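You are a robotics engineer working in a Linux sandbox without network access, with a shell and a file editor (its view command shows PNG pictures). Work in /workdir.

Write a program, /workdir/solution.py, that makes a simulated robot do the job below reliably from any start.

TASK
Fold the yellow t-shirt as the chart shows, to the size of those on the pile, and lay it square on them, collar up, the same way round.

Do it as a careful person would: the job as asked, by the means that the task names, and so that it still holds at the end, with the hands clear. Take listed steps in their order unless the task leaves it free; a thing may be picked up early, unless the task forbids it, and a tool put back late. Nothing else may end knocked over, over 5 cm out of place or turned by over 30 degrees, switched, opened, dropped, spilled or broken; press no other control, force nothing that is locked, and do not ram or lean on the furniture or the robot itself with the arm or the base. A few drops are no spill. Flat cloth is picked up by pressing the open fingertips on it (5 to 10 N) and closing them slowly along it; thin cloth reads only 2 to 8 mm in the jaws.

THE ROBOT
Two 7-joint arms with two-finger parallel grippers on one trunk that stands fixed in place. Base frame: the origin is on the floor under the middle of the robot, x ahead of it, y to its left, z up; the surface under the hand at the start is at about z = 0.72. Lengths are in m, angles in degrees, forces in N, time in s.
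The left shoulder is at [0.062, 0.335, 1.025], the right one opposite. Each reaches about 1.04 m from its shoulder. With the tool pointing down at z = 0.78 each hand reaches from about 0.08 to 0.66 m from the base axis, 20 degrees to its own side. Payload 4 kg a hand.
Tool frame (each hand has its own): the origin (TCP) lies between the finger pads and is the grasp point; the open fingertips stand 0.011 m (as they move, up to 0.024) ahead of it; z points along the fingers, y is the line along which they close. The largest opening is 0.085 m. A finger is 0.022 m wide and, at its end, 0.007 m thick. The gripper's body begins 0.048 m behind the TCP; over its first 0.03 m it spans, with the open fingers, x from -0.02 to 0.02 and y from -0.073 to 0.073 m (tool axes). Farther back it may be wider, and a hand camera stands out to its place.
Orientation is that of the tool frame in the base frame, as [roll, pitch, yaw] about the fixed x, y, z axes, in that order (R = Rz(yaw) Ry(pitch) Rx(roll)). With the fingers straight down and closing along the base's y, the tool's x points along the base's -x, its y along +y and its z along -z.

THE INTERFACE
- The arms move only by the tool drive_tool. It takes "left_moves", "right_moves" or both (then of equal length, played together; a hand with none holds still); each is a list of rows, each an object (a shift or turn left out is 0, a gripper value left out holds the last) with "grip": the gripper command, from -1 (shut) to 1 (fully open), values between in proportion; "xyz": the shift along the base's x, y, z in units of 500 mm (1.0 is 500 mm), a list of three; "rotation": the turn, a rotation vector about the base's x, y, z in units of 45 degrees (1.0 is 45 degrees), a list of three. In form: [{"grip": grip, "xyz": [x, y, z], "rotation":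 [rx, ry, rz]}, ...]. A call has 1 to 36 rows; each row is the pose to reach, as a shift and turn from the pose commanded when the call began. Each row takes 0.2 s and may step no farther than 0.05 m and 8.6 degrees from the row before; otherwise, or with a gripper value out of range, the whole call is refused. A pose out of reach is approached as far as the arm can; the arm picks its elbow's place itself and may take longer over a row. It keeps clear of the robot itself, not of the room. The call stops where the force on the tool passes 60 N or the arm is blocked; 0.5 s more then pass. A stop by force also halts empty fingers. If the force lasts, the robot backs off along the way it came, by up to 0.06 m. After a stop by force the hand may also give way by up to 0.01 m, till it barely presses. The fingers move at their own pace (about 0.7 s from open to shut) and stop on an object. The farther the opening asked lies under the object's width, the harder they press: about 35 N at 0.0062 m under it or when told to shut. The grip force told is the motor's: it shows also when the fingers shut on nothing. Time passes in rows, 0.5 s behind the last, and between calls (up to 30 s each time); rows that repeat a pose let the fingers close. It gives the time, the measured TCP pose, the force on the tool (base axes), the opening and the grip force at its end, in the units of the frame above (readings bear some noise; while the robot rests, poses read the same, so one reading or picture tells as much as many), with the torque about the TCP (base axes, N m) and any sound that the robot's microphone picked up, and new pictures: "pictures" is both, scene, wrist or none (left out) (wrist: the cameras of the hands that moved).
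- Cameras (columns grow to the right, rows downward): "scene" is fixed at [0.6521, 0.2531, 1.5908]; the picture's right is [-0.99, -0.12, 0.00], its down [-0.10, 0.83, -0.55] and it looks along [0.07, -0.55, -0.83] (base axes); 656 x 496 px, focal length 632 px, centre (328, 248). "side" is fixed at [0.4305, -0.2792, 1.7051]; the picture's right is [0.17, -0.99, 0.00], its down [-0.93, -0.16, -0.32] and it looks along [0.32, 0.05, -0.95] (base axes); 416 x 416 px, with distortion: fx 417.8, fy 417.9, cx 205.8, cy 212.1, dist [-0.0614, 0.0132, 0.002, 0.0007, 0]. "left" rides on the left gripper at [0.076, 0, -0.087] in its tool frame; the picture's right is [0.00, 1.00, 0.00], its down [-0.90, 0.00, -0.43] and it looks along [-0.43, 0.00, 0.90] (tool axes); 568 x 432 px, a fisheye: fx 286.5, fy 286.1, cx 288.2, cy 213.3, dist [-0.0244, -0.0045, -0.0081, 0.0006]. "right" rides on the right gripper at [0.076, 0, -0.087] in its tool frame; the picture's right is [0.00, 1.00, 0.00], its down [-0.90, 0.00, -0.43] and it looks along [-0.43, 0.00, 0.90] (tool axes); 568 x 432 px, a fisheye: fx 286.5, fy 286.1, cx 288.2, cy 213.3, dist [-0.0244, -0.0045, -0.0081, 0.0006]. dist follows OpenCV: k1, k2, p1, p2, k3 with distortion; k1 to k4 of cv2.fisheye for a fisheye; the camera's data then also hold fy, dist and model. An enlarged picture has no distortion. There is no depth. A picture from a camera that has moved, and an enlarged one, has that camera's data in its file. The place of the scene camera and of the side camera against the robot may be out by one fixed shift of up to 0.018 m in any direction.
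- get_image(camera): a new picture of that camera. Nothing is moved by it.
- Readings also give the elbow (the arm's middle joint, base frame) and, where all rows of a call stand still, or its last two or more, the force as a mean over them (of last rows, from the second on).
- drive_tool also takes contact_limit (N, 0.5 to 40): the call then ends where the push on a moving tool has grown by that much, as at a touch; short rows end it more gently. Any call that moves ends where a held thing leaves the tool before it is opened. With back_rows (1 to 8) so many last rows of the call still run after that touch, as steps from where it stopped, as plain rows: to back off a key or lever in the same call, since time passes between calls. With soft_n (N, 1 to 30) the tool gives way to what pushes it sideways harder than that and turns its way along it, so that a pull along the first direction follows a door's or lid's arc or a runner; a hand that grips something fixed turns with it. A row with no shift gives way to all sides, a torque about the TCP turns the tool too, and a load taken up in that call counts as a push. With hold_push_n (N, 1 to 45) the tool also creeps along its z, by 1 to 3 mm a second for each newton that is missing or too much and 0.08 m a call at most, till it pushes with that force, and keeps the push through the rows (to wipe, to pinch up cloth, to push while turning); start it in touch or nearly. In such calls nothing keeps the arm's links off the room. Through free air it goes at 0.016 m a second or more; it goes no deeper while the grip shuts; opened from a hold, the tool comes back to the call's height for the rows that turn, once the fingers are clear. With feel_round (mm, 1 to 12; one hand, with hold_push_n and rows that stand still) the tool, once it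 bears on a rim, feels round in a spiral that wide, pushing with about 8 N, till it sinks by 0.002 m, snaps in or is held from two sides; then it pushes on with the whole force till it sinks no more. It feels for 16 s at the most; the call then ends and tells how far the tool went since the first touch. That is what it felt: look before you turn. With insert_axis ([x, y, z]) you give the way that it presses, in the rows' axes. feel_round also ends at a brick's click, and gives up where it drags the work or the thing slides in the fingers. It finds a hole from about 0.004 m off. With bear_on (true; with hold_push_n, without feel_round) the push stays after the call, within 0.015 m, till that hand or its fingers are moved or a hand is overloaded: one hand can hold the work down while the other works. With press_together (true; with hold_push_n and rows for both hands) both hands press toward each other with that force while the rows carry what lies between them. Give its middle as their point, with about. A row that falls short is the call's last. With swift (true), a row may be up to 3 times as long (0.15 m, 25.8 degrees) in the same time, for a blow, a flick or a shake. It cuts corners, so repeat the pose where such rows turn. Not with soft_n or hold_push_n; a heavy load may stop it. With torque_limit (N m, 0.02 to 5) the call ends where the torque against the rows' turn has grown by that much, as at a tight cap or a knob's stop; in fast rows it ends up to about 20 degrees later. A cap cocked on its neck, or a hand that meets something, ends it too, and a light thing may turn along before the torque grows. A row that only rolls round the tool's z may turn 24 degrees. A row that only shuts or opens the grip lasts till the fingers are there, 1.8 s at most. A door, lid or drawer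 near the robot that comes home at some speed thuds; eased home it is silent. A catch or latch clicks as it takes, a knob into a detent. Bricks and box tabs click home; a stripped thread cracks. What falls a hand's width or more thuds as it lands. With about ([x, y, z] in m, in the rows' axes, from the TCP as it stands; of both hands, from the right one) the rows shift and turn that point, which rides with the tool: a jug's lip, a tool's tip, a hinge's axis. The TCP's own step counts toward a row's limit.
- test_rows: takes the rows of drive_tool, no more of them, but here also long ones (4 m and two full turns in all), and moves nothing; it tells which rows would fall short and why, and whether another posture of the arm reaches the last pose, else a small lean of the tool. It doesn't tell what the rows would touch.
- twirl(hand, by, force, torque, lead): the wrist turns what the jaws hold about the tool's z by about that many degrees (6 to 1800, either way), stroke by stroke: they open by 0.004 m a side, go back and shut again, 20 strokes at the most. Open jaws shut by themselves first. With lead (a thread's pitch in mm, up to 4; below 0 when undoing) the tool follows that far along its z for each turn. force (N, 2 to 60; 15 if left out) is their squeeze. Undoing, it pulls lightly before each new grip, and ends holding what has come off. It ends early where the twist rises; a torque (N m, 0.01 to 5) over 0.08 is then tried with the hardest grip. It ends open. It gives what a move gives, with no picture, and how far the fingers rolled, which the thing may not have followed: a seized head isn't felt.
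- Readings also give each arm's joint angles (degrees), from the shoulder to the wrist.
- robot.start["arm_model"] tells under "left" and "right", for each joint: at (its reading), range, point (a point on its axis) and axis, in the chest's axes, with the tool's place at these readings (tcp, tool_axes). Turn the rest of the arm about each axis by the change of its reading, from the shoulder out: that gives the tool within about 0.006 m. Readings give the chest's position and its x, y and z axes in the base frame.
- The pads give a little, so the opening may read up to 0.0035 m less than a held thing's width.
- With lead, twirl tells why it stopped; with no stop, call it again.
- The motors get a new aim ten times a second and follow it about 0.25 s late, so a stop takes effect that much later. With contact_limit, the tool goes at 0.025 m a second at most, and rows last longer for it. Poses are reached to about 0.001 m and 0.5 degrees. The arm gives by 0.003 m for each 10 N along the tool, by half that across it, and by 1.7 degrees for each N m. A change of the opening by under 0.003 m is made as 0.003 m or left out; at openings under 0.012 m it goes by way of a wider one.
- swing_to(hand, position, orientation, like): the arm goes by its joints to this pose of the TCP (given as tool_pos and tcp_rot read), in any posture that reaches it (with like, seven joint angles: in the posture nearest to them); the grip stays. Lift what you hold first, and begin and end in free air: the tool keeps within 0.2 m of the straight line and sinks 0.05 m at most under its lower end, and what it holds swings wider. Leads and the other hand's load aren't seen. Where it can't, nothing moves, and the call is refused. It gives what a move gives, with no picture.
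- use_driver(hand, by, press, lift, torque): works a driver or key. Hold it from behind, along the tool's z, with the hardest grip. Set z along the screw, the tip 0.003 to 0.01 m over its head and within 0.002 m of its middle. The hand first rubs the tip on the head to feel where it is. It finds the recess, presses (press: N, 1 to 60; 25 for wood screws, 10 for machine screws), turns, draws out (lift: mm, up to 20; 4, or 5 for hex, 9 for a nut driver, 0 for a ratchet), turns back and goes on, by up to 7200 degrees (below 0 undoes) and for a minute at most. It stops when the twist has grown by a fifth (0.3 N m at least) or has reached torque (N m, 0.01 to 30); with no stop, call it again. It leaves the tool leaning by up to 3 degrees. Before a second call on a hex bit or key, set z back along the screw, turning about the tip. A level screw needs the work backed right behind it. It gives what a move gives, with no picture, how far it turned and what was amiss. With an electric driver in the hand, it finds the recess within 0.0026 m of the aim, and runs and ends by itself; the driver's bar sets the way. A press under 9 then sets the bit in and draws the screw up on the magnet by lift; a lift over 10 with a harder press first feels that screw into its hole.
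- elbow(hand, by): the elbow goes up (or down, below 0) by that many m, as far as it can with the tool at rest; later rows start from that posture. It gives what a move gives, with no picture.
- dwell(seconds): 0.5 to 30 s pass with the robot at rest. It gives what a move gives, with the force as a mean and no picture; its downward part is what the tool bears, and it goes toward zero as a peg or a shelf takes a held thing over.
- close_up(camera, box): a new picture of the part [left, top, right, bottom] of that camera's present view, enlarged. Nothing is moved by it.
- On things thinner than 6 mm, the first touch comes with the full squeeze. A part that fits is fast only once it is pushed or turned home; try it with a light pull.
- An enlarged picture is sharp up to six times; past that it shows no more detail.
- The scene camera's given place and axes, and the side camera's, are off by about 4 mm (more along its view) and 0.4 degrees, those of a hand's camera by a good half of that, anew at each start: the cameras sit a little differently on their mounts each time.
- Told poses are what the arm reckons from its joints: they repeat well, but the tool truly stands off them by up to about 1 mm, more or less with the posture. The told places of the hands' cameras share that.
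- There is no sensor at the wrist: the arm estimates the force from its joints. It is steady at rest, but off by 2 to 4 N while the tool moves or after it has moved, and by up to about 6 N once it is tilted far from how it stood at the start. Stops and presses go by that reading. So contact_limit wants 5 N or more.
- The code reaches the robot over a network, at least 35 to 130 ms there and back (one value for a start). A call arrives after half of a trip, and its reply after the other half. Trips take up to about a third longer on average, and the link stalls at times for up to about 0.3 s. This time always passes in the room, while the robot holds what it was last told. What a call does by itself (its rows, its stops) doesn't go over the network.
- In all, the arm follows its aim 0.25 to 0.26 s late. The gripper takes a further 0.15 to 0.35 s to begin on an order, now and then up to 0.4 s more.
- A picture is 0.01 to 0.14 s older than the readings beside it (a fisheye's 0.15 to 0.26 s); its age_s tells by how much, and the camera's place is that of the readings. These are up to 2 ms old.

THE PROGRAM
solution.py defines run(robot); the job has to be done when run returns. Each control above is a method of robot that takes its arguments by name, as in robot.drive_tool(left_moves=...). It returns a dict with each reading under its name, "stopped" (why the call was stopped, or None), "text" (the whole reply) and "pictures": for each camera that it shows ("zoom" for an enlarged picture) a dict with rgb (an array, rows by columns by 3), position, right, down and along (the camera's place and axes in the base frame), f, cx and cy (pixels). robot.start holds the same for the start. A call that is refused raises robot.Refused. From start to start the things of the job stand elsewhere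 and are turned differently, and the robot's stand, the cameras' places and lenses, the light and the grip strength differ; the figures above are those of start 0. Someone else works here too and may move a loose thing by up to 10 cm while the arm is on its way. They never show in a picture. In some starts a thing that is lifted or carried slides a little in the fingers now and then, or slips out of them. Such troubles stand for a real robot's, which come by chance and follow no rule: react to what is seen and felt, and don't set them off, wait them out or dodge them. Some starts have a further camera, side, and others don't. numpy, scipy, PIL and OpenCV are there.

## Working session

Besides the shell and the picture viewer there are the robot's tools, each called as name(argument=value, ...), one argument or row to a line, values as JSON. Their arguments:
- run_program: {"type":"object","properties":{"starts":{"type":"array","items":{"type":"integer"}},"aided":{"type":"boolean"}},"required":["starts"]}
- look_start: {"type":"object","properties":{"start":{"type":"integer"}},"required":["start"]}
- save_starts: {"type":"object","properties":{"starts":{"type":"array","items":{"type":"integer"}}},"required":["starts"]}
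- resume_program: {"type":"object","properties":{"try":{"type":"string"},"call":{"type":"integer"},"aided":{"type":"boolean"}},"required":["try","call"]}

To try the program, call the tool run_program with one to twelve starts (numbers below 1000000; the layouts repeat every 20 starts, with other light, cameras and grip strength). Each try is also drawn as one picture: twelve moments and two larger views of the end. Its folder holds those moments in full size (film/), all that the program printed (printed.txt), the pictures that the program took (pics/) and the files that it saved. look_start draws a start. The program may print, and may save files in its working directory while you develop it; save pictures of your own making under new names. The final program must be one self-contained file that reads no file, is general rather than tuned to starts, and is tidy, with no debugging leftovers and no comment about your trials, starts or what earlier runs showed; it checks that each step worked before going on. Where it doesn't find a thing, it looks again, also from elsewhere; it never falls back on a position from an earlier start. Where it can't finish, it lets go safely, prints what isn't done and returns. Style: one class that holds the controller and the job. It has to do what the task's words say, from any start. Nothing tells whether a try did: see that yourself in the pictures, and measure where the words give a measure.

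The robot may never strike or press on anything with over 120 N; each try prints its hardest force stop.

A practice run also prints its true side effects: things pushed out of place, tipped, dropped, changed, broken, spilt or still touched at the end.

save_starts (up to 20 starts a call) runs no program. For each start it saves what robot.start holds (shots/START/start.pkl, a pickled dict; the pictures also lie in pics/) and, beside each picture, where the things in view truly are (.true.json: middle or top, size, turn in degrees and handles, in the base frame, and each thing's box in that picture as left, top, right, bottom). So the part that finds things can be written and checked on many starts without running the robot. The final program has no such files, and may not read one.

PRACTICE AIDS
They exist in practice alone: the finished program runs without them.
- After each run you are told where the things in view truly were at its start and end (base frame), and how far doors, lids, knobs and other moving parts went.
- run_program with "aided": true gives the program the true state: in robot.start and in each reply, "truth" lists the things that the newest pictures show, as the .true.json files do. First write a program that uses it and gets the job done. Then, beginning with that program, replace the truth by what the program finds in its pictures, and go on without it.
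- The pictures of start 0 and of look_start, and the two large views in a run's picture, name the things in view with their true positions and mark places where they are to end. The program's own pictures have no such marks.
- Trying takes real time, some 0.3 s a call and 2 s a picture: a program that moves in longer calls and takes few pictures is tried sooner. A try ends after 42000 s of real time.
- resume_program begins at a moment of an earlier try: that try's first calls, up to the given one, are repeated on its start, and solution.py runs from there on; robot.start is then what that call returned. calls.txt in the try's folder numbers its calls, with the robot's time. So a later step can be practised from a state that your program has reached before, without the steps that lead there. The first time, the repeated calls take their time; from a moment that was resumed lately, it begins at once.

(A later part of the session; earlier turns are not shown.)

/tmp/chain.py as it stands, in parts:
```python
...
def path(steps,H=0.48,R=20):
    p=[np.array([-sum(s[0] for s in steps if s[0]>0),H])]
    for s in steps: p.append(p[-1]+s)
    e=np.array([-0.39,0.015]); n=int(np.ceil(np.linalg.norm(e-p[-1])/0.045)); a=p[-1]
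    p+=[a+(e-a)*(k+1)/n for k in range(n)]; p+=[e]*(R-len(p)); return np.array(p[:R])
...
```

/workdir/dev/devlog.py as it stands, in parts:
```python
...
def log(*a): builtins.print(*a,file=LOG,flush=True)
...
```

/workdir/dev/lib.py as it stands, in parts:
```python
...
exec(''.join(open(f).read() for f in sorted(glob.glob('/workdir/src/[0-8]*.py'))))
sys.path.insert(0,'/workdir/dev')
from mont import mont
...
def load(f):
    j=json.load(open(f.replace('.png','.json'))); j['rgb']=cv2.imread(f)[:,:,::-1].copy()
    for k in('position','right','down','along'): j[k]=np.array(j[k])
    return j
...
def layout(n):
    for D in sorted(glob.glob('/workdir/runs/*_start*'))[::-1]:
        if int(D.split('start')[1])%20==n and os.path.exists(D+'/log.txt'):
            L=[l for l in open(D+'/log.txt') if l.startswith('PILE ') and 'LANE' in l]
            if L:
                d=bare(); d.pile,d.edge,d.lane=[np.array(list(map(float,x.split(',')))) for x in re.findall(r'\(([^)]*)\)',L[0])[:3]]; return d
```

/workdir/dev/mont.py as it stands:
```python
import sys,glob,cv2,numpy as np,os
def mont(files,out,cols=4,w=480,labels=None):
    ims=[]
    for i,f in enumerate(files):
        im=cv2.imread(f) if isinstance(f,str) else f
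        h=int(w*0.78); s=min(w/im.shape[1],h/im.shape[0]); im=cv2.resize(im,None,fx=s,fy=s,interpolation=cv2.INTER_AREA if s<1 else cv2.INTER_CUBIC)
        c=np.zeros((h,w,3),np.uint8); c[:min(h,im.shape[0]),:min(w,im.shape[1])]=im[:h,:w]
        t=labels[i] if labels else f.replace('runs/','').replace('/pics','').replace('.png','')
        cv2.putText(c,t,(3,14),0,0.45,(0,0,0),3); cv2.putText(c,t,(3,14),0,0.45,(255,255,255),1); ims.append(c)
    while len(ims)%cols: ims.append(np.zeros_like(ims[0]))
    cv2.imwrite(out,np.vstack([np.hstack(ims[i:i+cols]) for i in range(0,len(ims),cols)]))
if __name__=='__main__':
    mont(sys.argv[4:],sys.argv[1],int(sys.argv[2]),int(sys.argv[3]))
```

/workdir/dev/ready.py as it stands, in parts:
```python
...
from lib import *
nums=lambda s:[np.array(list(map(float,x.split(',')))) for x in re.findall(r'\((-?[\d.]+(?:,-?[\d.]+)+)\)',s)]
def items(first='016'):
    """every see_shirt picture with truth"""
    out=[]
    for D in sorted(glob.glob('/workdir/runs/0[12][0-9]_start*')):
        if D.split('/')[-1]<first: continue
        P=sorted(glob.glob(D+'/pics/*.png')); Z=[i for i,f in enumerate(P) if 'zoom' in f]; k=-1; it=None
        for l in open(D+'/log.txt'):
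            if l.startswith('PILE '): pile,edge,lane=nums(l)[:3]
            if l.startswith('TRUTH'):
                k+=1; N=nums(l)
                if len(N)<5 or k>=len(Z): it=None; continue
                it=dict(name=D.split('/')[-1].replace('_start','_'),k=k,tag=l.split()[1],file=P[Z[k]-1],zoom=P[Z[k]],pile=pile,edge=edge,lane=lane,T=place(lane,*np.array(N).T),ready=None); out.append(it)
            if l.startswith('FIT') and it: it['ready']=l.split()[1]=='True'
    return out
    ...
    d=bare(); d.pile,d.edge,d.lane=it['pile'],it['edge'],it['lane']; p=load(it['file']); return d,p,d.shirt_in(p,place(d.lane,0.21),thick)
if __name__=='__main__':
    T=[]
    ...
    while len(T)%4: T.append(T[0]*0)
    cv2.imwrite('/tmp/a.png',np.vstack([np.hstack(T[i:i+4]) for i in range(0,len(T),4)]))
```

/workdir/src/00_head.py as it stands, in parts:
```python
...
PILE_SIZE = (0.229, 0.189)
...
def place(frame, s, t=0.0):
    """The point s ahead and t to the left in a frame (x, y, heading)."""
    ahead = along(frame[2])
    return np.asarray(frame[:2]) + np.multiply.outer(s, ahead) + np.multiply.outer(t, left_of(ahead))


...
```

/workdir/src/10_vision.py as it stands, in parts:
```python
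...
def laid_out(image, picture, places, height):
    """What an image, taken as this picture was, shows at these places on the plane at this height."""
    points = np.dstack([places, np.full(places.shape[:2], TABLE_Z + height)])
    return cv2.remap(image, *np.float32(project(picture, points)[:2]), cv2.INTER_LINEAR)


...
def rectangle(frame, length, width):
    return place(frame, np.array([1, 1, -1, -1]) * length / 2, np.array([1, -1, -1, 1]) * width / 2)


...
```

run_program(
  starts=[200,201,202,203,204,205,206,209,214,215,216,217],
  aided=false,
)

```text
start 200: the program ran to its end; ended at 247 s after 103 calls; force stops 0; side effects: none; picture: runs/022_start200/film.png
truly, at the start (base frame, m): yellow t-shirt middle [0.665, -0.122, 0.746], its own corners (two of the hem, then the upper outer ends) [[0.681, -0.131, 0.721], [0.656, -0.069, 0.721], [0.64, -0.03, 0.725], [0.719, -0.205, 0.721]], the middle of its top edge [0.682, -0.008, 0.721], 24% lying open; folded yellow t-shirt middle [0.693, -0.445, 0.751], turned -105.0 degrees
truly, at the end (base frame, m): yellow t-shirt middle [0.681, -0.435, 0.774], its own corners (two of the hem, then the upper outer ends) [[0.785, -0.427, 0.769], [0.749, -0.486, 0.774], [0.738, -0.434, 0.779], [0.676, -0.398, 0.77]], the middle of its top edge [0.782, -0.466, 0.763], 27% lying open; folded yellow t-shirt middle [0.694, -0.446, 0.751], turned -105.0 degrees; folded yellow t-shirt middle [0.701, -0.457, 0.73], turned -107.0 degrees

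start 201: the program ran to its end; ended at 347 s after 129 calls; force stops 0; side effects: none; picture: runs/022_start201/film.png
truly, at the start (base frame, m): yellow t-shirt middle [0.603, -0.242, 0.746], its own corners (two of the hem, then the upper outer ends) [[0.61, -0.259, 0.721], [0.63, -0.195, 0.721], [0.642, -0.155, 0.725], [0.594, -0.34, 0.721]], the middle of its top edge [0.688, -0.164, 0.721], 24% lying open; folded yellow t-shirt middle [0.4, -0.53, 0.751], turned -118.0 degrees; folded yellow t-shirt middle [0.409, -0.539, 0.73], turned -121.0 degrees
truly, at the end (base frame, m): yellow t-shirt middle [0.396, -0.531, 0.774], its own corners (two of the hem, then the upper outer ends) [[0.508, -0.545, 0.777], [0.468, -0.606, 0.775], [0.409, -0.6, 0.777], [0.454, -0.508, 0.773]], the middle of its top edge [0.468, -0.583, 0.767], 27% lying open; folded yellow t-shirt middle [0.4, -0.53, 0.751], turned -118.0 degrees; folded yellow t-shirt middle [0.409, -0.539, 0.73], turned -121.0 degrees

start 202: the program ran to its end; ended at 599 s after 238 calls; force stops 0; side effects: none; picture: runs/022_start202/film.png
truly, at the start (base frame, m): yellow t-shirt middle [0.688, 0.31, 0.746], its own corners (two of the hem, then the upper outer ends) [[0.704, 0.3, 0.721], [0.681, 0.363, 0.721], [0.666, 0.402, 0.725], [0.74, 0.226, 0.721]], the middle of its top edge [0.708, 0.423, 0.721], 24% lying open; folded yellow t-shirt middle [0.723, -0.043, 0.751], turned -93.0 degrees
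truly, at the end (base frame, m): yellow t-shirt middle [0.72, -0.041, 0.775], its own corners (two of the hem, then the upper outer ends) [[0.827, -0.005, 0.772], [0.808, -0.065, 0.771], [0.779, -0.025, 0.777], [0.736, 0.005, 0.778]], the middle of its top edge [0.816, -0.045, 0.768], 26% lying open; folded yellow t-shirt middle [0.724, -0.043, 0.751], turned -93.0 degrees; folded yellow t-shirt middle [0.733, -0.055, 0.73], turned -96.0 degrees

start 203: the program ran to its end; ended at 1132 s after 407 calls; force stops 0; side effects: none; picture: runs/022_start203/film.png
truly, at the start (base frame, m): yellow t-shirt middle [0.713, -0.34, 0.746], its own corners (two of the hem, then the upper outer ends) [[0.724, -0.355, 0.721], [0.727, -0.288, 0.721], [0.729, -0.246, 0.725], [0.728, -0.437, 0.721]], the middle of its top edge [0.776, -0.243, 0.721], 24% lying open; folded yellow t-shirt middle [0.521, -0.565, 0.751], turned -130.0 degrees; folded yellow t-shirt middle [0.527, -0.577, 0.73], turned -133.0 degrees; folding chart middle [0.685, -0.867, 0.853], turned -154.0 degrees
truly, at the end (base frame, m): yellow t-shirt middle [0.859, -0.301, 0.726], its own corners (two of the hem, then the upper outer ends) [[0.684, -0.441, 0.721], [0.631, -0.171, 0.724], [0.926, -0.117, 0.723], [0.965, -0.442, 0.729]], the middle of its top edge [1.051, -0.287, 0.722], 86% lying open; folded yellow t-shirt middle [0.521, -0.565, 0.751], turned -130.0 degrees; folded yellow t-shirt middle [0.527, -0.577, 0.73], turned -133.0 degrees; folding chart middle [0.685, -0.867, 0.853], turned -154.0 degrees

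start 204: the program ran to its end; ended at 323 s after 121 calls; force stops 0; side effects: none; picture: runs/022_start204/film.png
truly, at the start (base frame, m): yellow t-shirt middle [0.606, -0.263, 0.746], its own corners (two of the hem, then the upper outer ends) [[0.614, -0.28, 0.721], [0.629, -0.215, 0.721], [0.638, -0.174, 0.725], [0.604, -0.362, 0.721]], the middle of its top edge [0.684, -0.179, 0.721], 24% lying open; folded yellow t-shirt middle [0.401, -0.587, 0.751], turned -145.0 degrees; folded yellow t-shirt middle [0.397, -0.603, 0.73], turned -147.0 degrees; folding chart middle [0.623, -0.838, 0.853], turned -117.0 degrees
truly, at the end (base frame, m): yellow t-shirt middle [0.392, -0.572, 0.773], its own corners (two of the hem, then the upper outer ends) [[0.51, -0.636, 0.776], [0.412, -0.682, 0.768], [0.367, -0.64, 0.774], [0.446, -0.58, 0.768]], the middle of its top edge [0.44, -0.659, 0.769], 27% lying open; folded yellow t-shirt middle [0.401, -0.587, 0.751], turned -145.0 degrees; folded yellow t-shirt middle [0.397, -0.603, 0.73], turned -147.0 degrees

start 205: the program ran to its end; ended at 710 s after 297 calls; force stops 0; side effects: none; picture: runs/022_start205/film.png
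truly, at the start (base frame, m): yellow t-shirt middle [0.684, -0.244, 0.746], its own corners (two of the hem, then the upper outer ends) [[0.689, -0.262, 0.721], [0.715, -0.2, 0.721], [0.73, -0.161, 0.725], [0.665, -0.341, 0.721]], the middle of its top edge [0.775, -0.174, 0.721], 24% lying open; folded yellow t-shirt middle [0.451, -0.47, 0.751], turned -133.0 degrees; folded yellow t-shirt middle [0.454, -0.483, 0.73], turned -135.0 degrees; folding chart middle [0.825, -0.595, 0.853], turned -155.0 degrees
truly, at the end (base frame, m): yellow t-shirt middle [0.44, -0.465, 0.775], its own corners (two of the hem, then the upper outer ends) [[0.563, -0.455, 0.769], [0.467, -0.559, 0.767], [0.439, -0.509, 0.775], [0.474, -0.429, 0.774]], the middle of its top edge [0.515, -0.536, 0.763], 26% lying open; folded yellow t-shirt middle [0.452, -0.471, 0.751], turned -133.0 degrees; folded yellow t-shirt middle [0.454, -0.483, 0.73], turned -135.0 degrees

start 206: the program ran to its end; ended at 317 s after 130 calls; force stops 0; side effects: none; picture: runs/022_start206/film.png
truly, at the start (base frame, m): yellow t-shirt middle [0.654, -0.073, 0.746], its own corners (two of the hem, then the upper outer ends) [[0.672, -0.078, 0.721], [0.635, -0.023, 0.721], [0.611, 0.012, 0.725], [0.724, -0.143, 0.721]], the middle of its top edge [0.648, 0.042, 0.721], 24% lying open; folded yellow t-shirt middle [0.664, -0.294, 0.751], turned -70.0 degrees; folded yellow t-shirt middle [0.677, -0.296, 0.73], turned -72.0 degrees
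truly, at the end (base frame, m): yellow t-shirt middle [0.654, -0.306, 0.774], its own corners (two of the hem, then the upper outer ends) [[0.715, -0.24, 0.778], [0.756, -0.307, 0.772], [0.722, -0.356, 0.77], [0.657, -0.234, 0.779]], the middle of its top edge [0.752, -0.266, 0.766], 27% lying open; folded yellow t-shirt middle [0.664, -0.295, 0.751], turned -70.0 degrees; folded yellow t-shirt middle [0.677, -0.296, 0.73], turned -72.0 degrees

start 209: the program ran to its end; ended at 1082 s after 447 calls; force stops 0; side effects: none; picture: runs/022_start209/film.png
truly, at the start (base frame, m): yellow t-shirt middle [0.721, 0.411, 0.746], its own corners (two of the hem, then the upper outer ends) [[0.74, 0.409, 0.721], [0.693, 0.456, 0.721], [0.662, 0.486, 0.725], [0.803, 0.357, 0.721]], the middle of its top edge [0.692, 0.522, 0.721], 24% lying open; folded yellow t-shirt middle [0.702, 0.081, 0.751], turned -71.0 degrees
truly, at the end (base frame, m): yellow t-shirt middle [0.753, 0.396, 0.73], its own corners (two of the hem, then the upper outer ends) [[0.527, 0.338, 0.733], [0.567, 0.403, 0.733], [0.832, 0.463, 0.746], [0.849, 0.367, 0.741]], the middle of its top edge [0.948, 0.41, 0.722], 51% lying open; folded yellow t-shirt middle [0.703, 0.081, 0.751], turned -71.0 degrees; folded yellow t-shirt middle [0.715, 0.08, 0.73], turned -74.0 degrees

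start 214: the program ran to its end; ended at 701 s after 296 calls; force stops 0; side effects: none; picture: runs/022_start214/film.png
truly, at the start (base frame, m): yellow t-shirt middle [0.652, 0.41, 0.746], its own corners (two of the hem, then the upper outer ends) [[0.67, 0.406, 0.721], [0.628, 0.458, 0.721], [0.6, 0.49, 0.725], [0.728, 0.348, 0.721]], the middle of its top edge [0.633, 0.524, 0.721], 24% lying open; folded yellow t-shirt middle [0.703, 0.064, 0.751], turned -121.0 degrees; folded yellow t-shirt middle [0.706, 0.057, 0.73], turned -124.0 degrees
truly, at the end (base frame, m): yellow t-shirt middle [0.694, 0.071, 0.775], its own corners (two of the hem, then the upper outer ends) [[0.799, 0.036, 0.777], [0.73, 0.015, 0.769], [0.681, 0.003, 0.772], [0.672, 0.064, 0.786]], the middle of its top edge [0.79, 0.022, 0.773], 26% lying open; folded yellow t-shirt middle [0.704, 0.065, 0.751], turned -121.0 degrees; folded yellow t-shirt middle [0.706, 0.057, 0.73], turned -124.0 degrees

start 215: the program ran to its end; ended at 284 s after 108 calls; force stops 0; side effects: none; picture: runs/022_start215/film.png
truly, at the start (base frame, m): yellow t-shirt middle [0.653, 0.385, 0.746], its own corners (two of the hem, then the upper outer ends) [[0.667, 0.373, 0.721], [0.654, 0.439, 0.721], [0.645, 0.48, 0.725], [0.691, 0.294, 0.721]], the middle of its top edge [0.69, 0.494, 0.721], 24% lying open; folded yellow t-shirt middle [0.733, 0.058, 0.751], turned -106.0 degrees
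truly, at the end (base frame, m): yellow t-shirt middle [0.721, 0.066, 0.776], its own corners (two of the hem, then the upper outer ends) [[0.839, 0.07, 0.775], [0.778, -0.023, 0.772], [0.757, 0.065, 0.77], [0.76, 0.116, 0.775]], the middle of its top edge [0.823, 0.039, 0.766], 27% lying open; folded yellow t-shirt middle [0.733, 0.058, 0.751], turned -106.0 degrees; folded yellow t-shirt middle [0.74, 0.048, 0.73], turned -109.0 degrees

start 216: the program ran to its end; ended at 1031 s after 407 calls; force stops 0; side effects: print tee is still touched; picture: runs/022_start216/film.png
truly, at the start (base frame, m): yellow t-shirt middle [0.67, 0.355, 0.746], its own corners (two of the hem, then the upper outer ends) [[0.689, 0.356, 0.721], [0.635, 0.395, 0.721], [0.6, 0.42, 0.725], [0.76, 0.314, 0.721]], the middle of its top edge [0.624, 0.46, 0.721], 24% lying open
truly, at the end (base frame, m): yellow t-shirt middle [0.714, 0.118, 0.773], its own corners (two of the hem, then the upper outer ends) [[0.813, 0.159, 0.777], [0.82, 0.05, 0.772], [0.705, 0.081, 0.766], [0.732, 0.141, 0.78]], the middle of its top edge [0.815, 0.13, 0.768], 26% lying open; folded yellow t-shirt middle [0.738, 0.114, 0.751], turned -89.0 degrees; folded yellow t-shirt middle [0.748, 0.106, 0.73], turned -92.0 degrees; folding chart middle [1.022, 0.267, 0.853], turned -95.0 degrees

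start 217: the program ran to its end; ended at 248 s after 100 calls; force stops 0; side effects: none; picture: runs/022_start217/film.png
truly, at the start (base frame, m): yellow t-shirt middle [0.638, -0.212, 0.746], its own corners (two of the hem, then the upper outer ends) [[0.645, -0.229, 0.721], [0.663, -0.165, 0.721], [0.674, -0.124, 0.725], [0.63, -0.31, 0.721]], the middle of its top edge [0.72, -0.132, 0.721], 24% lying open; folded yellow t-shirt middle [0.499, -0.426, 0.751], turned -144.0 degrees; folded yellow t-shirt middle [0.494, -0.442, 0.73], turned -147.0 degrees
truly, at the end (base frame, m): yellow t-shirt middle [0.488, -0.417, 0.775], its own corners (two of the hem, then the upper outer ends) [[0.585, -0.463, 0.773], [0.498, -0.505, 0.775], [0.454, -0.504, 0.769], [0.512, -0.421, 0.777]], the middle of its top edge [0.55, -0.503, 0.764], 28% lying open; folded yellow t-shirt middle [0.494, -0.428, 0.751], turned -144.0 degrees; folded yellow t-shirt middle [0.494, -0.442, 0.73], turned -147.0 degrees
```

```bash
cd /workdir; for s in 200 201 202 203 204 205 206 209 214 215 216 217; do echo "== $s: $(cat runs/022_start$s/printed.txt | head -3 | tr '\n' ' ')"; grep -E '^(HOLD|SETBACK|STRIP|PACKET|OVER|END|TIMEUP|AXIS|Traceback)' runs/022_start$s/log.txt | awk '/^HOLD/{printf "%s", $2; if($6>0) printf "m"; printf " "; h=1; next} {if(h) print ""; h=0; print}' | cut -c1-210; done
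```

```text
== 200: 
H T F 
AXIS (.538,-.009,3.034) -0.9
STRIP (.757,-.002,4.034) (.420,.185) over (5,2,12,3)
PACKET (.687,-.017,1.034) (.225,.187) over (1,4,11,2)
PACKET (.661,-.000,179.000) (.228,.187) over (2,3,13,2)
OVER (4,-6,-16,13) True 8632 H (20,26,26) edges (3,-0,-9,-9,-22,-27,10,-5) neck (92,-11) smooth True square [False, False, False] 86 min
OVER (3,-5,-9,12) True 9549 H (10,10,26) edges (1,-1,-9,-5,1,-3,10,-1) neck (99,1) smooth False square [True, True, True] 96 min
END 96 min
== 201: 
H T F T F 
AXIS (.591,-.311,14.760) 0.2
STRIP (.805,-.254,15.260) (.420,.185) over (1,5,12,2)
PACKET (.736,-.267,17.260) (.217,.185) over (3,5,11,4)
PACKET (.678,-.241,191.500) (.219,.187) over (2,3,12,3)
OVER (-5,3,-7,3) True 9286 H (18,22,22) edges (-10,-7,1,-2,-8,-4,-4,-0) neck (90,-4) smooth True square [False, True, True] 109 min
OVER (-5,2,-9,3) True 9617 H (6,8,8) edges (-6,-7,0,-1,-0,-3,-3,-0) neck (93,1) smooth False square [True, True, True] 117 min
END 117 min
== 202: 
H T F 
AXIS (.544,.303,.286) 0.4
STRIP (.768,.306,-2.214) (.413,.175) over (3,17,11,7)
PACKET (.705,.338,3.286) (.230,.190) over (3,11,12,6)
PACKET (.709,.253,166.500) (.235,.191) over (3,7,8,3)
OVER (3,7,-9,11) True 9327 H (14,16,16) edges (2,1,-4,4,-17,-13,-3,5) neck (86,37) smooth False square [False, False, False] 86 min
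OVER (-4,-4,-14,-7) True 0 97 min
N N N T F T F 
AXIS (.554,.290,1.202) -1.1
STRIP (.767,.293,1.702) (.425,.183) over (6,4,13,3)
PACKET (.699,.280,-.298) (.225,.186) over (3,2,11,4)
PACKET (.710,.252,169.000) (.227,.188) over (4,4,10,7)
OVER (-4,0,-7,3) True 9025 H (20,32,32) edges (-12,-9,0,-10,-19,-1,1,-1) neck (94,8) smooth True square [False, False, False] 169 min
OVER (-5,2,-6,2) True 9539 H (12,12,12) edges (-11,-9,0,-2,3,1,0,1) neck (97,5) smooth True square [True, True, True] 177 min
END 177 min
== 203: 
H T F T F T F T F 
AXIS (.630,-.323,8.334) -0.4
STRIP (.853,-.292,8.834) (.406,.183) over (4,4,11,4)
PACKET (.792,-.318,6.834) (.221,.183) over (1,5,11,7)
PACKET (.740,-.305,186.500) (.225,.184) over (2,6,10,6)
OVER (18,-4,-17,6) True 8673 H (20,26,26) edges (15,15,-4,-3,-49,-13,-0,-14) neck None smooth True square [False, False, False] 131 min
OVER (19,-4,-16,5) True 9515 H (8,8,8) edges (18,15,-4,-3,-18,-14,-0,-5) neck (74,1) smooth True square [False, True, True] 137 min
OVER (19,-3,-16,5) True 9527 H (8,8,8) edges (16,15,-4,-4,-17,-14,-0,-5) neck (73,2) smooth True square [False, True, True] 143 min
OVER (-6,-6,-16,-7) True 0 152 min
N N N N N N N N N N N T 
SETBACK the fingers have missed the cloth
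Tm F 
SETBACK the shirt would not lie flat
OVER (-5,-6,-17,-7) True 0 238 min
F T F T F T F 
TIMEUP
== 204: 
H T F T F 
AXIS (.602,-.321,17.045) -1.5
STRIP (.812,-.263,18.545) (.419,.185) over (10,5,12,3)
PACKET (.752,-.295,18.545) (.216,.188) over (2,5,11,3)
PACKET (.675,-.248,191.000) (.217,.188) over (2,3,9,10)
OVER (7,8,-10,7) True 9351 H (12,12,12) edges (5,-2,-9,7,-20,-2,1,4) neck (71,-2) smooth True square [True, True, True] 106 min
OVER (6,8,-11,6) True 9430 H (8,8,8) edges (5,-2,-10,7,-12,-2,1,3) neck (76,-3) smooth False square [True, True, True] 115 min
END 115 min
== 205: 
H T F 
AXIS (.607,-.297,18.928) -0.7
STRIP (.820,-.228,18.428) (.418,.176) over (6,3,11,4)
PACKET (.746,-.250,21.428) (.234,.177) over (3,4,8,7)
PACKET (.670,-.243,188.500) (.238,.178) over (3,5,8,7)
OVER (-6,-4,9,2) True 9498 H (12,14,14) edges (-6,-8,-3,-10,-1,11,-1,-5) neck (81,-3) smooth True square [True, True, True] 95 min
OVER (-6,-4,9,3) True 9530 H (10,12,12) edges (-8,-13,-3,-6,17,19,-1,-10) neck None smooth True square [False, False, False] 104 min
OVER (-7,-4,9,3) True 9540 H (10,12,12) edges (-8,-11,-3,-6,14,18,-1,-10) neck (129,-22) smooth True square [False, True, True] 111 min
OVER (-6,-5,-16,-7) True 0 120 min
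N N T 
SETBACK the fingers have missed the cloth
Tm F N T F 
AXIS (.619,-.300,18.054) 0.0
STRIP (.822,-.229,20.554) (.417,.174) over (3,10,11,6)
PACKET (.750,-.243,20.554) (.229,.178) over (4,6,10,10)
PACKET (.670,-.244,192.000) (.232,.179) over (4,5,10,11)
OVER (1,5,-5,12) True 8871 H (12,12,12) edges (0,-4,-2,3,4,-2,-16,-1) neck (99,2) smooth True square [True, True, True] 194 min
OVER (3,5,-6,11) True 8981 H (10,12,12) edges (1,-3,-2,2,4,-4,-16,0) neck (101,4) smooth True square [True, True, True] 200 min
END 200 min
== 206: 
H T N N T F 
AXIS (.549,.082,8.092) -0.2
STRIP (.767,.112,7.092) (.416,.186) over (6,4,11,4)
PACKET (.694,.099,5.592) (.227,.184) over (2,5,9,5)
PACKET (.656,.015,179.500) (.227,.185) over (3,2,9,2)
OVER (5,12,-10,-6) True 9421 H (12,14,14) edges (-4,5,11,4,-1,-24,-8,-9) neck (88,-5) smooth True square [True, True, True] 108 min
OVER (4,11,-10,-6) True 9549 H (8,10,10) edges (-4,4,11,4,0,-15,-7,-6) neck (91,-5) smooth False square [True, True, True] 116 min
END 116 min
== 209: 
slide H T F F F F 
AXIS (.519,.403,-2.603) 2.2
STRIP (.735,.394,-4.103) (.418,.196) over (2,4,8,5)
PACKET (.663,.386,-8.103) (.230,.193) over (4,5,9,2)
PACKET (.716,.383,163.500) (.230,.195) over (6,6,9,3)
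OVER (-6,21,-11,-3) True 9258 H (20,24,24) edges (-8,-9,21,7,-17,-20,-11,-3) neck (94,1) smooth True square [False, False, True] 111 min
OVER (-6,20,5,-2) True 10090 H (10,10,12) edges (-9,-9,20,9,12,2,-11,-1) neck (98,2) smooth False square [False, True, True] 118 min
OVER (-6,-9,-14,-4) True 0 124 min
N N slide N N T F 
AXIS (.519,.364,2.033) -0.4
STRIP (.742,.377,1.033) (.414,.196) over (6,2,13,4)
PACKET (.673,.361,-1.467) (.219,.197) over (3,4,9,5)
PACKET (.715,.382,166.000) (.219,.199) over (5,4,10,4)
OVER (1,23,-14,5) True 10035 H (16,20,22) edges (-3,1,21,7,-9,-17,-3,5) neck (99,2) smooth True square [False, False, False] 190 min
OVER (2,23,-12,6) True 10246 H (10,12,12) edges (-1,1,21,7,-3,-12,-3,6) neck (81,0) smooth True square [False, False, False] 197 min
OVER (2,23,-12,6) True 10218 H (8,10,10) edges (-1,1,21,7,-3,-13,-4,6) neck (81,-1) smooth False square [False, False, False] 203 min
OVER (-6,-9,-13,-5) True 0 209 min
N slide N N T 
SETBACK the fingers have missed the cloth
Tm F N T F 
AXIS (.520,.376,5.677) 0.0
STRIP (.743,.396,4.677) (.418,.182) over (8,3,14,6)
TIMEUP
== 214: 
H T F 
AXIS (.488,.389,5.431) -0.7
STRIP (.708,.410,5.931) (.419,.186) over (10,2,13,3)
PACKET (.648,.385,2.931) (.216,.185) over (4,3,14,7)
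PACKET (.657,.398,170.000) (.219,.187) over (3,3,11,5)
OVER (-4,3,-4,6) True 9616 H (8,14,50) edges (-9,-7,1,-3,-18,5,1,1) neck (82,10) smooth True square [True, True, True] 90 min
OVER (-1,3,-5,6) True 9800 H (12,46,50) edges (-7,-5,-0,-2,-13,5,-0,2) neck (87,10) smooth True square [False, False, False] 98 min
OVER (-1,2,-4,6) True 9801 H (12,48,52) edges (-1,-4,-1,-3,-13,6,-0,2) neck (86,10) smooth True square [False, False, False] 107 min
OVER (-4,-5,-15,-6) True 0 116 min
N 
SETBACK the fingers have missed the cloth
Nm N N N F T F 
AXIS (.492,.388,7.481) -1.1
STRIP (.714,.410,6.481) (.414,.181) over (9,3,12,8)
PACKET (.651,.380,1.481) (.221,.178) over (4,2,10,9)
PACKET (.660,.399,171.000) (.224,.179) over (9,3,9,8)
OVER (-0,-4,-6,4) True 8648 H (16,20,22) edges (-9,-8,-11,-10,-5,-31,2,-2) neck (93,3) smooth True square [False, True, True] 187 min
OVER (1,-4,-7,2) True 9119 H (12,12,12) edges (-11,-8,-12,-9,-0,-2,1,-2) neck (94,6) smooth True square [True, True, True] 195 min
END 195 min
== 215: 
H T F T F 
AXIS (.502,.386,1.858) -1.1
STRIP (.721,.397,.858) (.419,.192) over (8,3,12,5)
PACKET (.656,.384,-1.142) (.222,.190) over (3,1,10,5)
PACKET (.659,.375,164.000) (.225,.191) over (4,2,9,5)
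OVER (8,4,-12,5) True 9952 H (6,8,8) edges (1,1,-0,1,-8,-8,2,5) neck (88,11) smooth False square [True, True, True] 106 min
END 106 min
== 216: 
H T F F 
AXIS (.467,.442,5.876) 0.2
STRIP (.689,.477,7.376) (.415,.180) over (12,2,12,8)
PACKET (.632,.465,8.876) (.211,.182) over (4,2,14,7)
PACKET (.647,.401,173.500) (.215,.180) over (6,4,13,6)
OVER (6,-1,-17,5) True 9154 H (14,16,16) edges (-1,7,-8,-7,-13,-11,-4,5) neck (76,31) smooth False square [False, False, False] 103 min
OVER (-7,-10,-17,-8) True 0 115 min
N N N N T F 
AXIS (.474,.423,4.435) 0.4
STRIP (.696,.450,5.435) (.414,.180) over (11,4,14,5)
PACKET (.637,.431,-.065) (.213,.175) over (6,7,10,6)
PACKET (.642,.384,180.000) (.210,.177) over (8,4,10,2)
OVER (2,6,-11,11) True 9229 H (14,14,16) edges (-9,3,4,-9,-13,-3,-6,11) neck (83,40) smooth False square [False, False, False] 180 min
OVER (-8,-11,-17,-8) True 0 187 min
N N N N N N N T F 
AXIS (.469,.456,-1.155) 1.3
STRIP (.691,.458,-3.655) (.416,.183) over (2,6,13,7)
PACKET (.623,.458,-2.155) (.223,.184) over (1,6,8,2)
PACKET (.641,.395,176.000) (.225,.182) over (3,5,9,2)
OVER (8,-0,-17,6) True 8685 H (10,10,12) edges (-0,7,-8,-9,-23,-12,-12,6) neck (82,16) smooth True square [True, True, True] 277 min
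TIMEUP
== 217: 
H T F 
AXIS (.635,-.273,18.500) 0.2
STRIP (.849,-.197,21.000) (.411,.186) over (5,12,13,5)
PACKET (.781,-.213,23.000) (.229,.181) over (3,4,11,5)
PACKET (.728,-.196,186.000) (.233,.181) over (2,4,11,3)
OVER (3,-3,-2,8) True 9462 H (10,10,12) edges (2,0,-9,-8,-6,7,3,3) neck (100,3) smooth False square [True, True, True] 95 min
END 95 min
```

```bash
cd /workdir && cat > dev/st3.py <<'EOF'
import sys; sys.path.insert(0,'/workdir/dev')
from lib import *
nums=lambda s:[np.array(list(map(float,x.split(',')))) for x in re.findall(r'\((-?[\d.]+(?:,-?[\d.]+)+)\)',s)]
def pics(D): return [f for f in sorted(glob.glob(D+'/pics/*.png')) if '/000_' not in f and 'zoom' not in f]
def stacks(pat):
    out=[]
    for D in sorted(glob.glob('/workdir/runs/*_start*')):
        name=D.split('/')[-1].replace('_start','_')
        if not re.fullmatch(pat,name): continue
        P=pics(D); k=0
        for l in open(D+'/log.txt'):
            if l.startswith(('PILE ','PILE2')): pile=nums(l)[0]
            if l.startswith('OVER'): over=l
            if l.startswith('PIC') and l.split()[2]=='end':
                n=int(l.split()[1]); k+=1; out.append(dict(name=name+'.%d'%k,files=P[n-4:n],pile=pile,over=over))
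    return out
def sights(pat):
    out=[]
    for D in sorted(glob.glob('/workdir/runs/*_start*')):
        name=D.split('/')[-1].replace('_start','_')
        if not re.fullmatch(pat,name): continue
        P=pics(D)
        for l in open(D+'/log.txt'):
            if l.startswith('PILE '): pile,edge,lane=nums(l)[:3]
            if l.startswith('PIC'): out.append(dict(name=name,n=int(l.split()[1]),tag=(l.split()+[''])[2],file=P[int(l.split()[1])-1],pile=pile,edge=edge,lane=lane,lines=[]))
            elif out and out[-1]['name']==name and not l.startswith((' ','TRUTH')): out[-1]['lines'].append(l.strip())
    return out
def top(s,res=0.001,h=0.06,marks=True):
    P=[load(f) for f in s['files']]; S,T=np.meshgrid(np.arange(0.15,-0.15,-res),np.arange(0.13,-0.13,-res),indexing='ij')
    im=laid_out(P[-1]['rgb'][:,:,::-1].copy(),P[-1],place(s['pile'],S,T),h); im=np.clip(im*(215/np.percentile(im[...,2],85)),0,255).astype('u1')
    px=lambda Q:np.round((np.array([.13,.15])-np.asarray(Q)[:,::-1])/res).astype(np.int32)
    cv2.polylines(im,[px(rectangle((0,0,0),*PILE_SIZE))],True,(255,255,255),1)
    m=re.search(r'neck \((-?\d+),(-?\d+)\)',s['over'])
    if m: cv2.circle(im,tuple(map(int,px([(int(m[1])/1e3,int(m[2])/1e3)])[0])),3,(0,0,255),-1)
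    cv2.putText(im,s['name'],(2,12),0,.45,(0,0,0),1); return im
def grid(T,n,f='/tmp/a.png'):
    while len(T)%n: T.append(T[0]*0)
    cv2.imwrite(f,np.vstack([np.hstack(T[i:i+n]) for i in range(0,len(T),n)]))
if __name__=='__main__':
    grid([top(s) for s in stacks(sys.argv[1])],6)
EOF
python3 dev/st3.py '022_.*'
```

```text
(no output)
```

View /tmp/a.png

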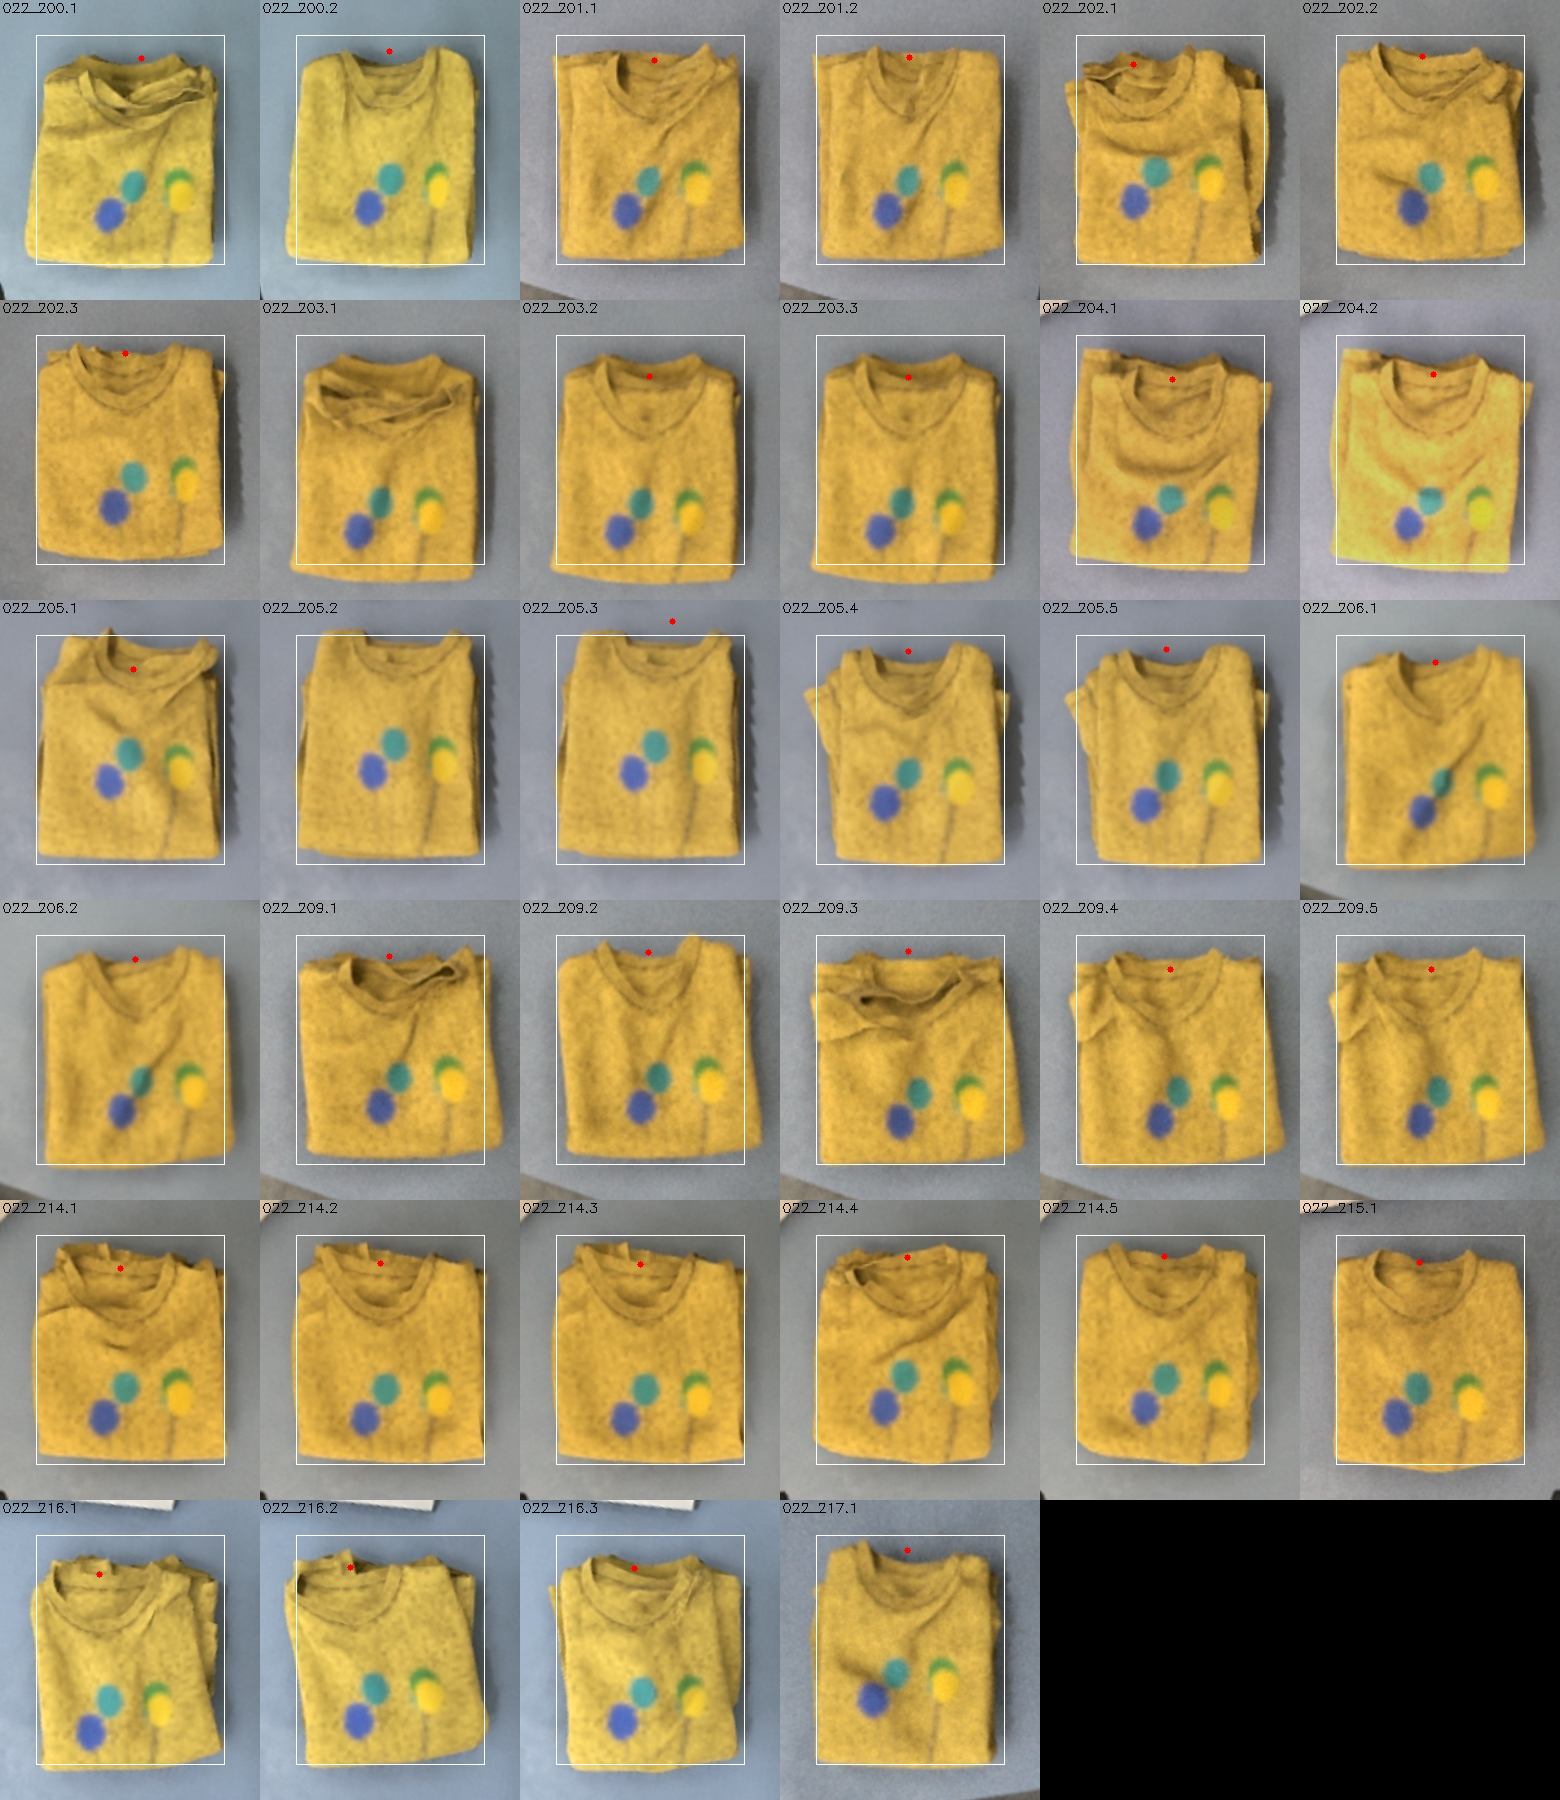

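```bash
cd /workdir && cat > /tmp/sq.py <<'EOF'
import sys; sys.path.insert(0,'/workdir/dev')
from st3 import *
rows=[]
for a in sys.argv[1:]:
    name,k=a.split('.'); I=sights(name); idx=[i for i,x in enumerate(I) if any(l.startswith('AXIS') for l in x['lines'])][int(k)-1]
    fr=nums([l for l in I[idx]['lines'] if l.startswith('AXIS')][0])[0]; T=[]; res=0.0016
    for x in I[idx:]:
        if x['tag'] in('end','cleared') or len(T)==6: break
        f=fr; h=.006
        pk=[l for l in x['lines'] if l.startswith('PACKET')]
        if pk: g=nums(pk[0])[0]; f=np.append(place(g,-0.32),g[2]); h=.012
        p=load(x['file']); S,Tt=np.meshgrid(np.arange(0.47,-0.02,-res),np.arange(0.21,-0.21,-res),indexing='ij'); im=laid_out(p['rgb'][:,:,::-1].copy(),p,place(f,S,Tt),h)
        im=np.clip(im*(210/np.percentile(im[...,2],88)),0,255).astype('u1')
        px=lambda P:np.round((np.array([.21,.47])-np.asarray(P)[:,::-1])/res).astype(np.int32)
        for t in(.092,-.092): cv2.polylines(im,[px([(0,t),(.44,t)])],False,(255,255,255),1)
        cv2.polylines(im,[px([(.44,0),(.47,0)])],False,(0,0,255),1)
        cv2.putText(im,a+' '+x['tag'],(2,12),0,.4,(0,0,0),1); T.append(im)
    while len(T)<6: T.append(T[0]*0)
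    rows.append(np.hstack(T))
cv2.imwrite('/tmp/a.png',np.vstack(rows))
EOF
python3 /tmp/sq.py 022_202.1 022_216.1 022_216.2 022_216.3 022_209.1
```

```text
(no output)
```

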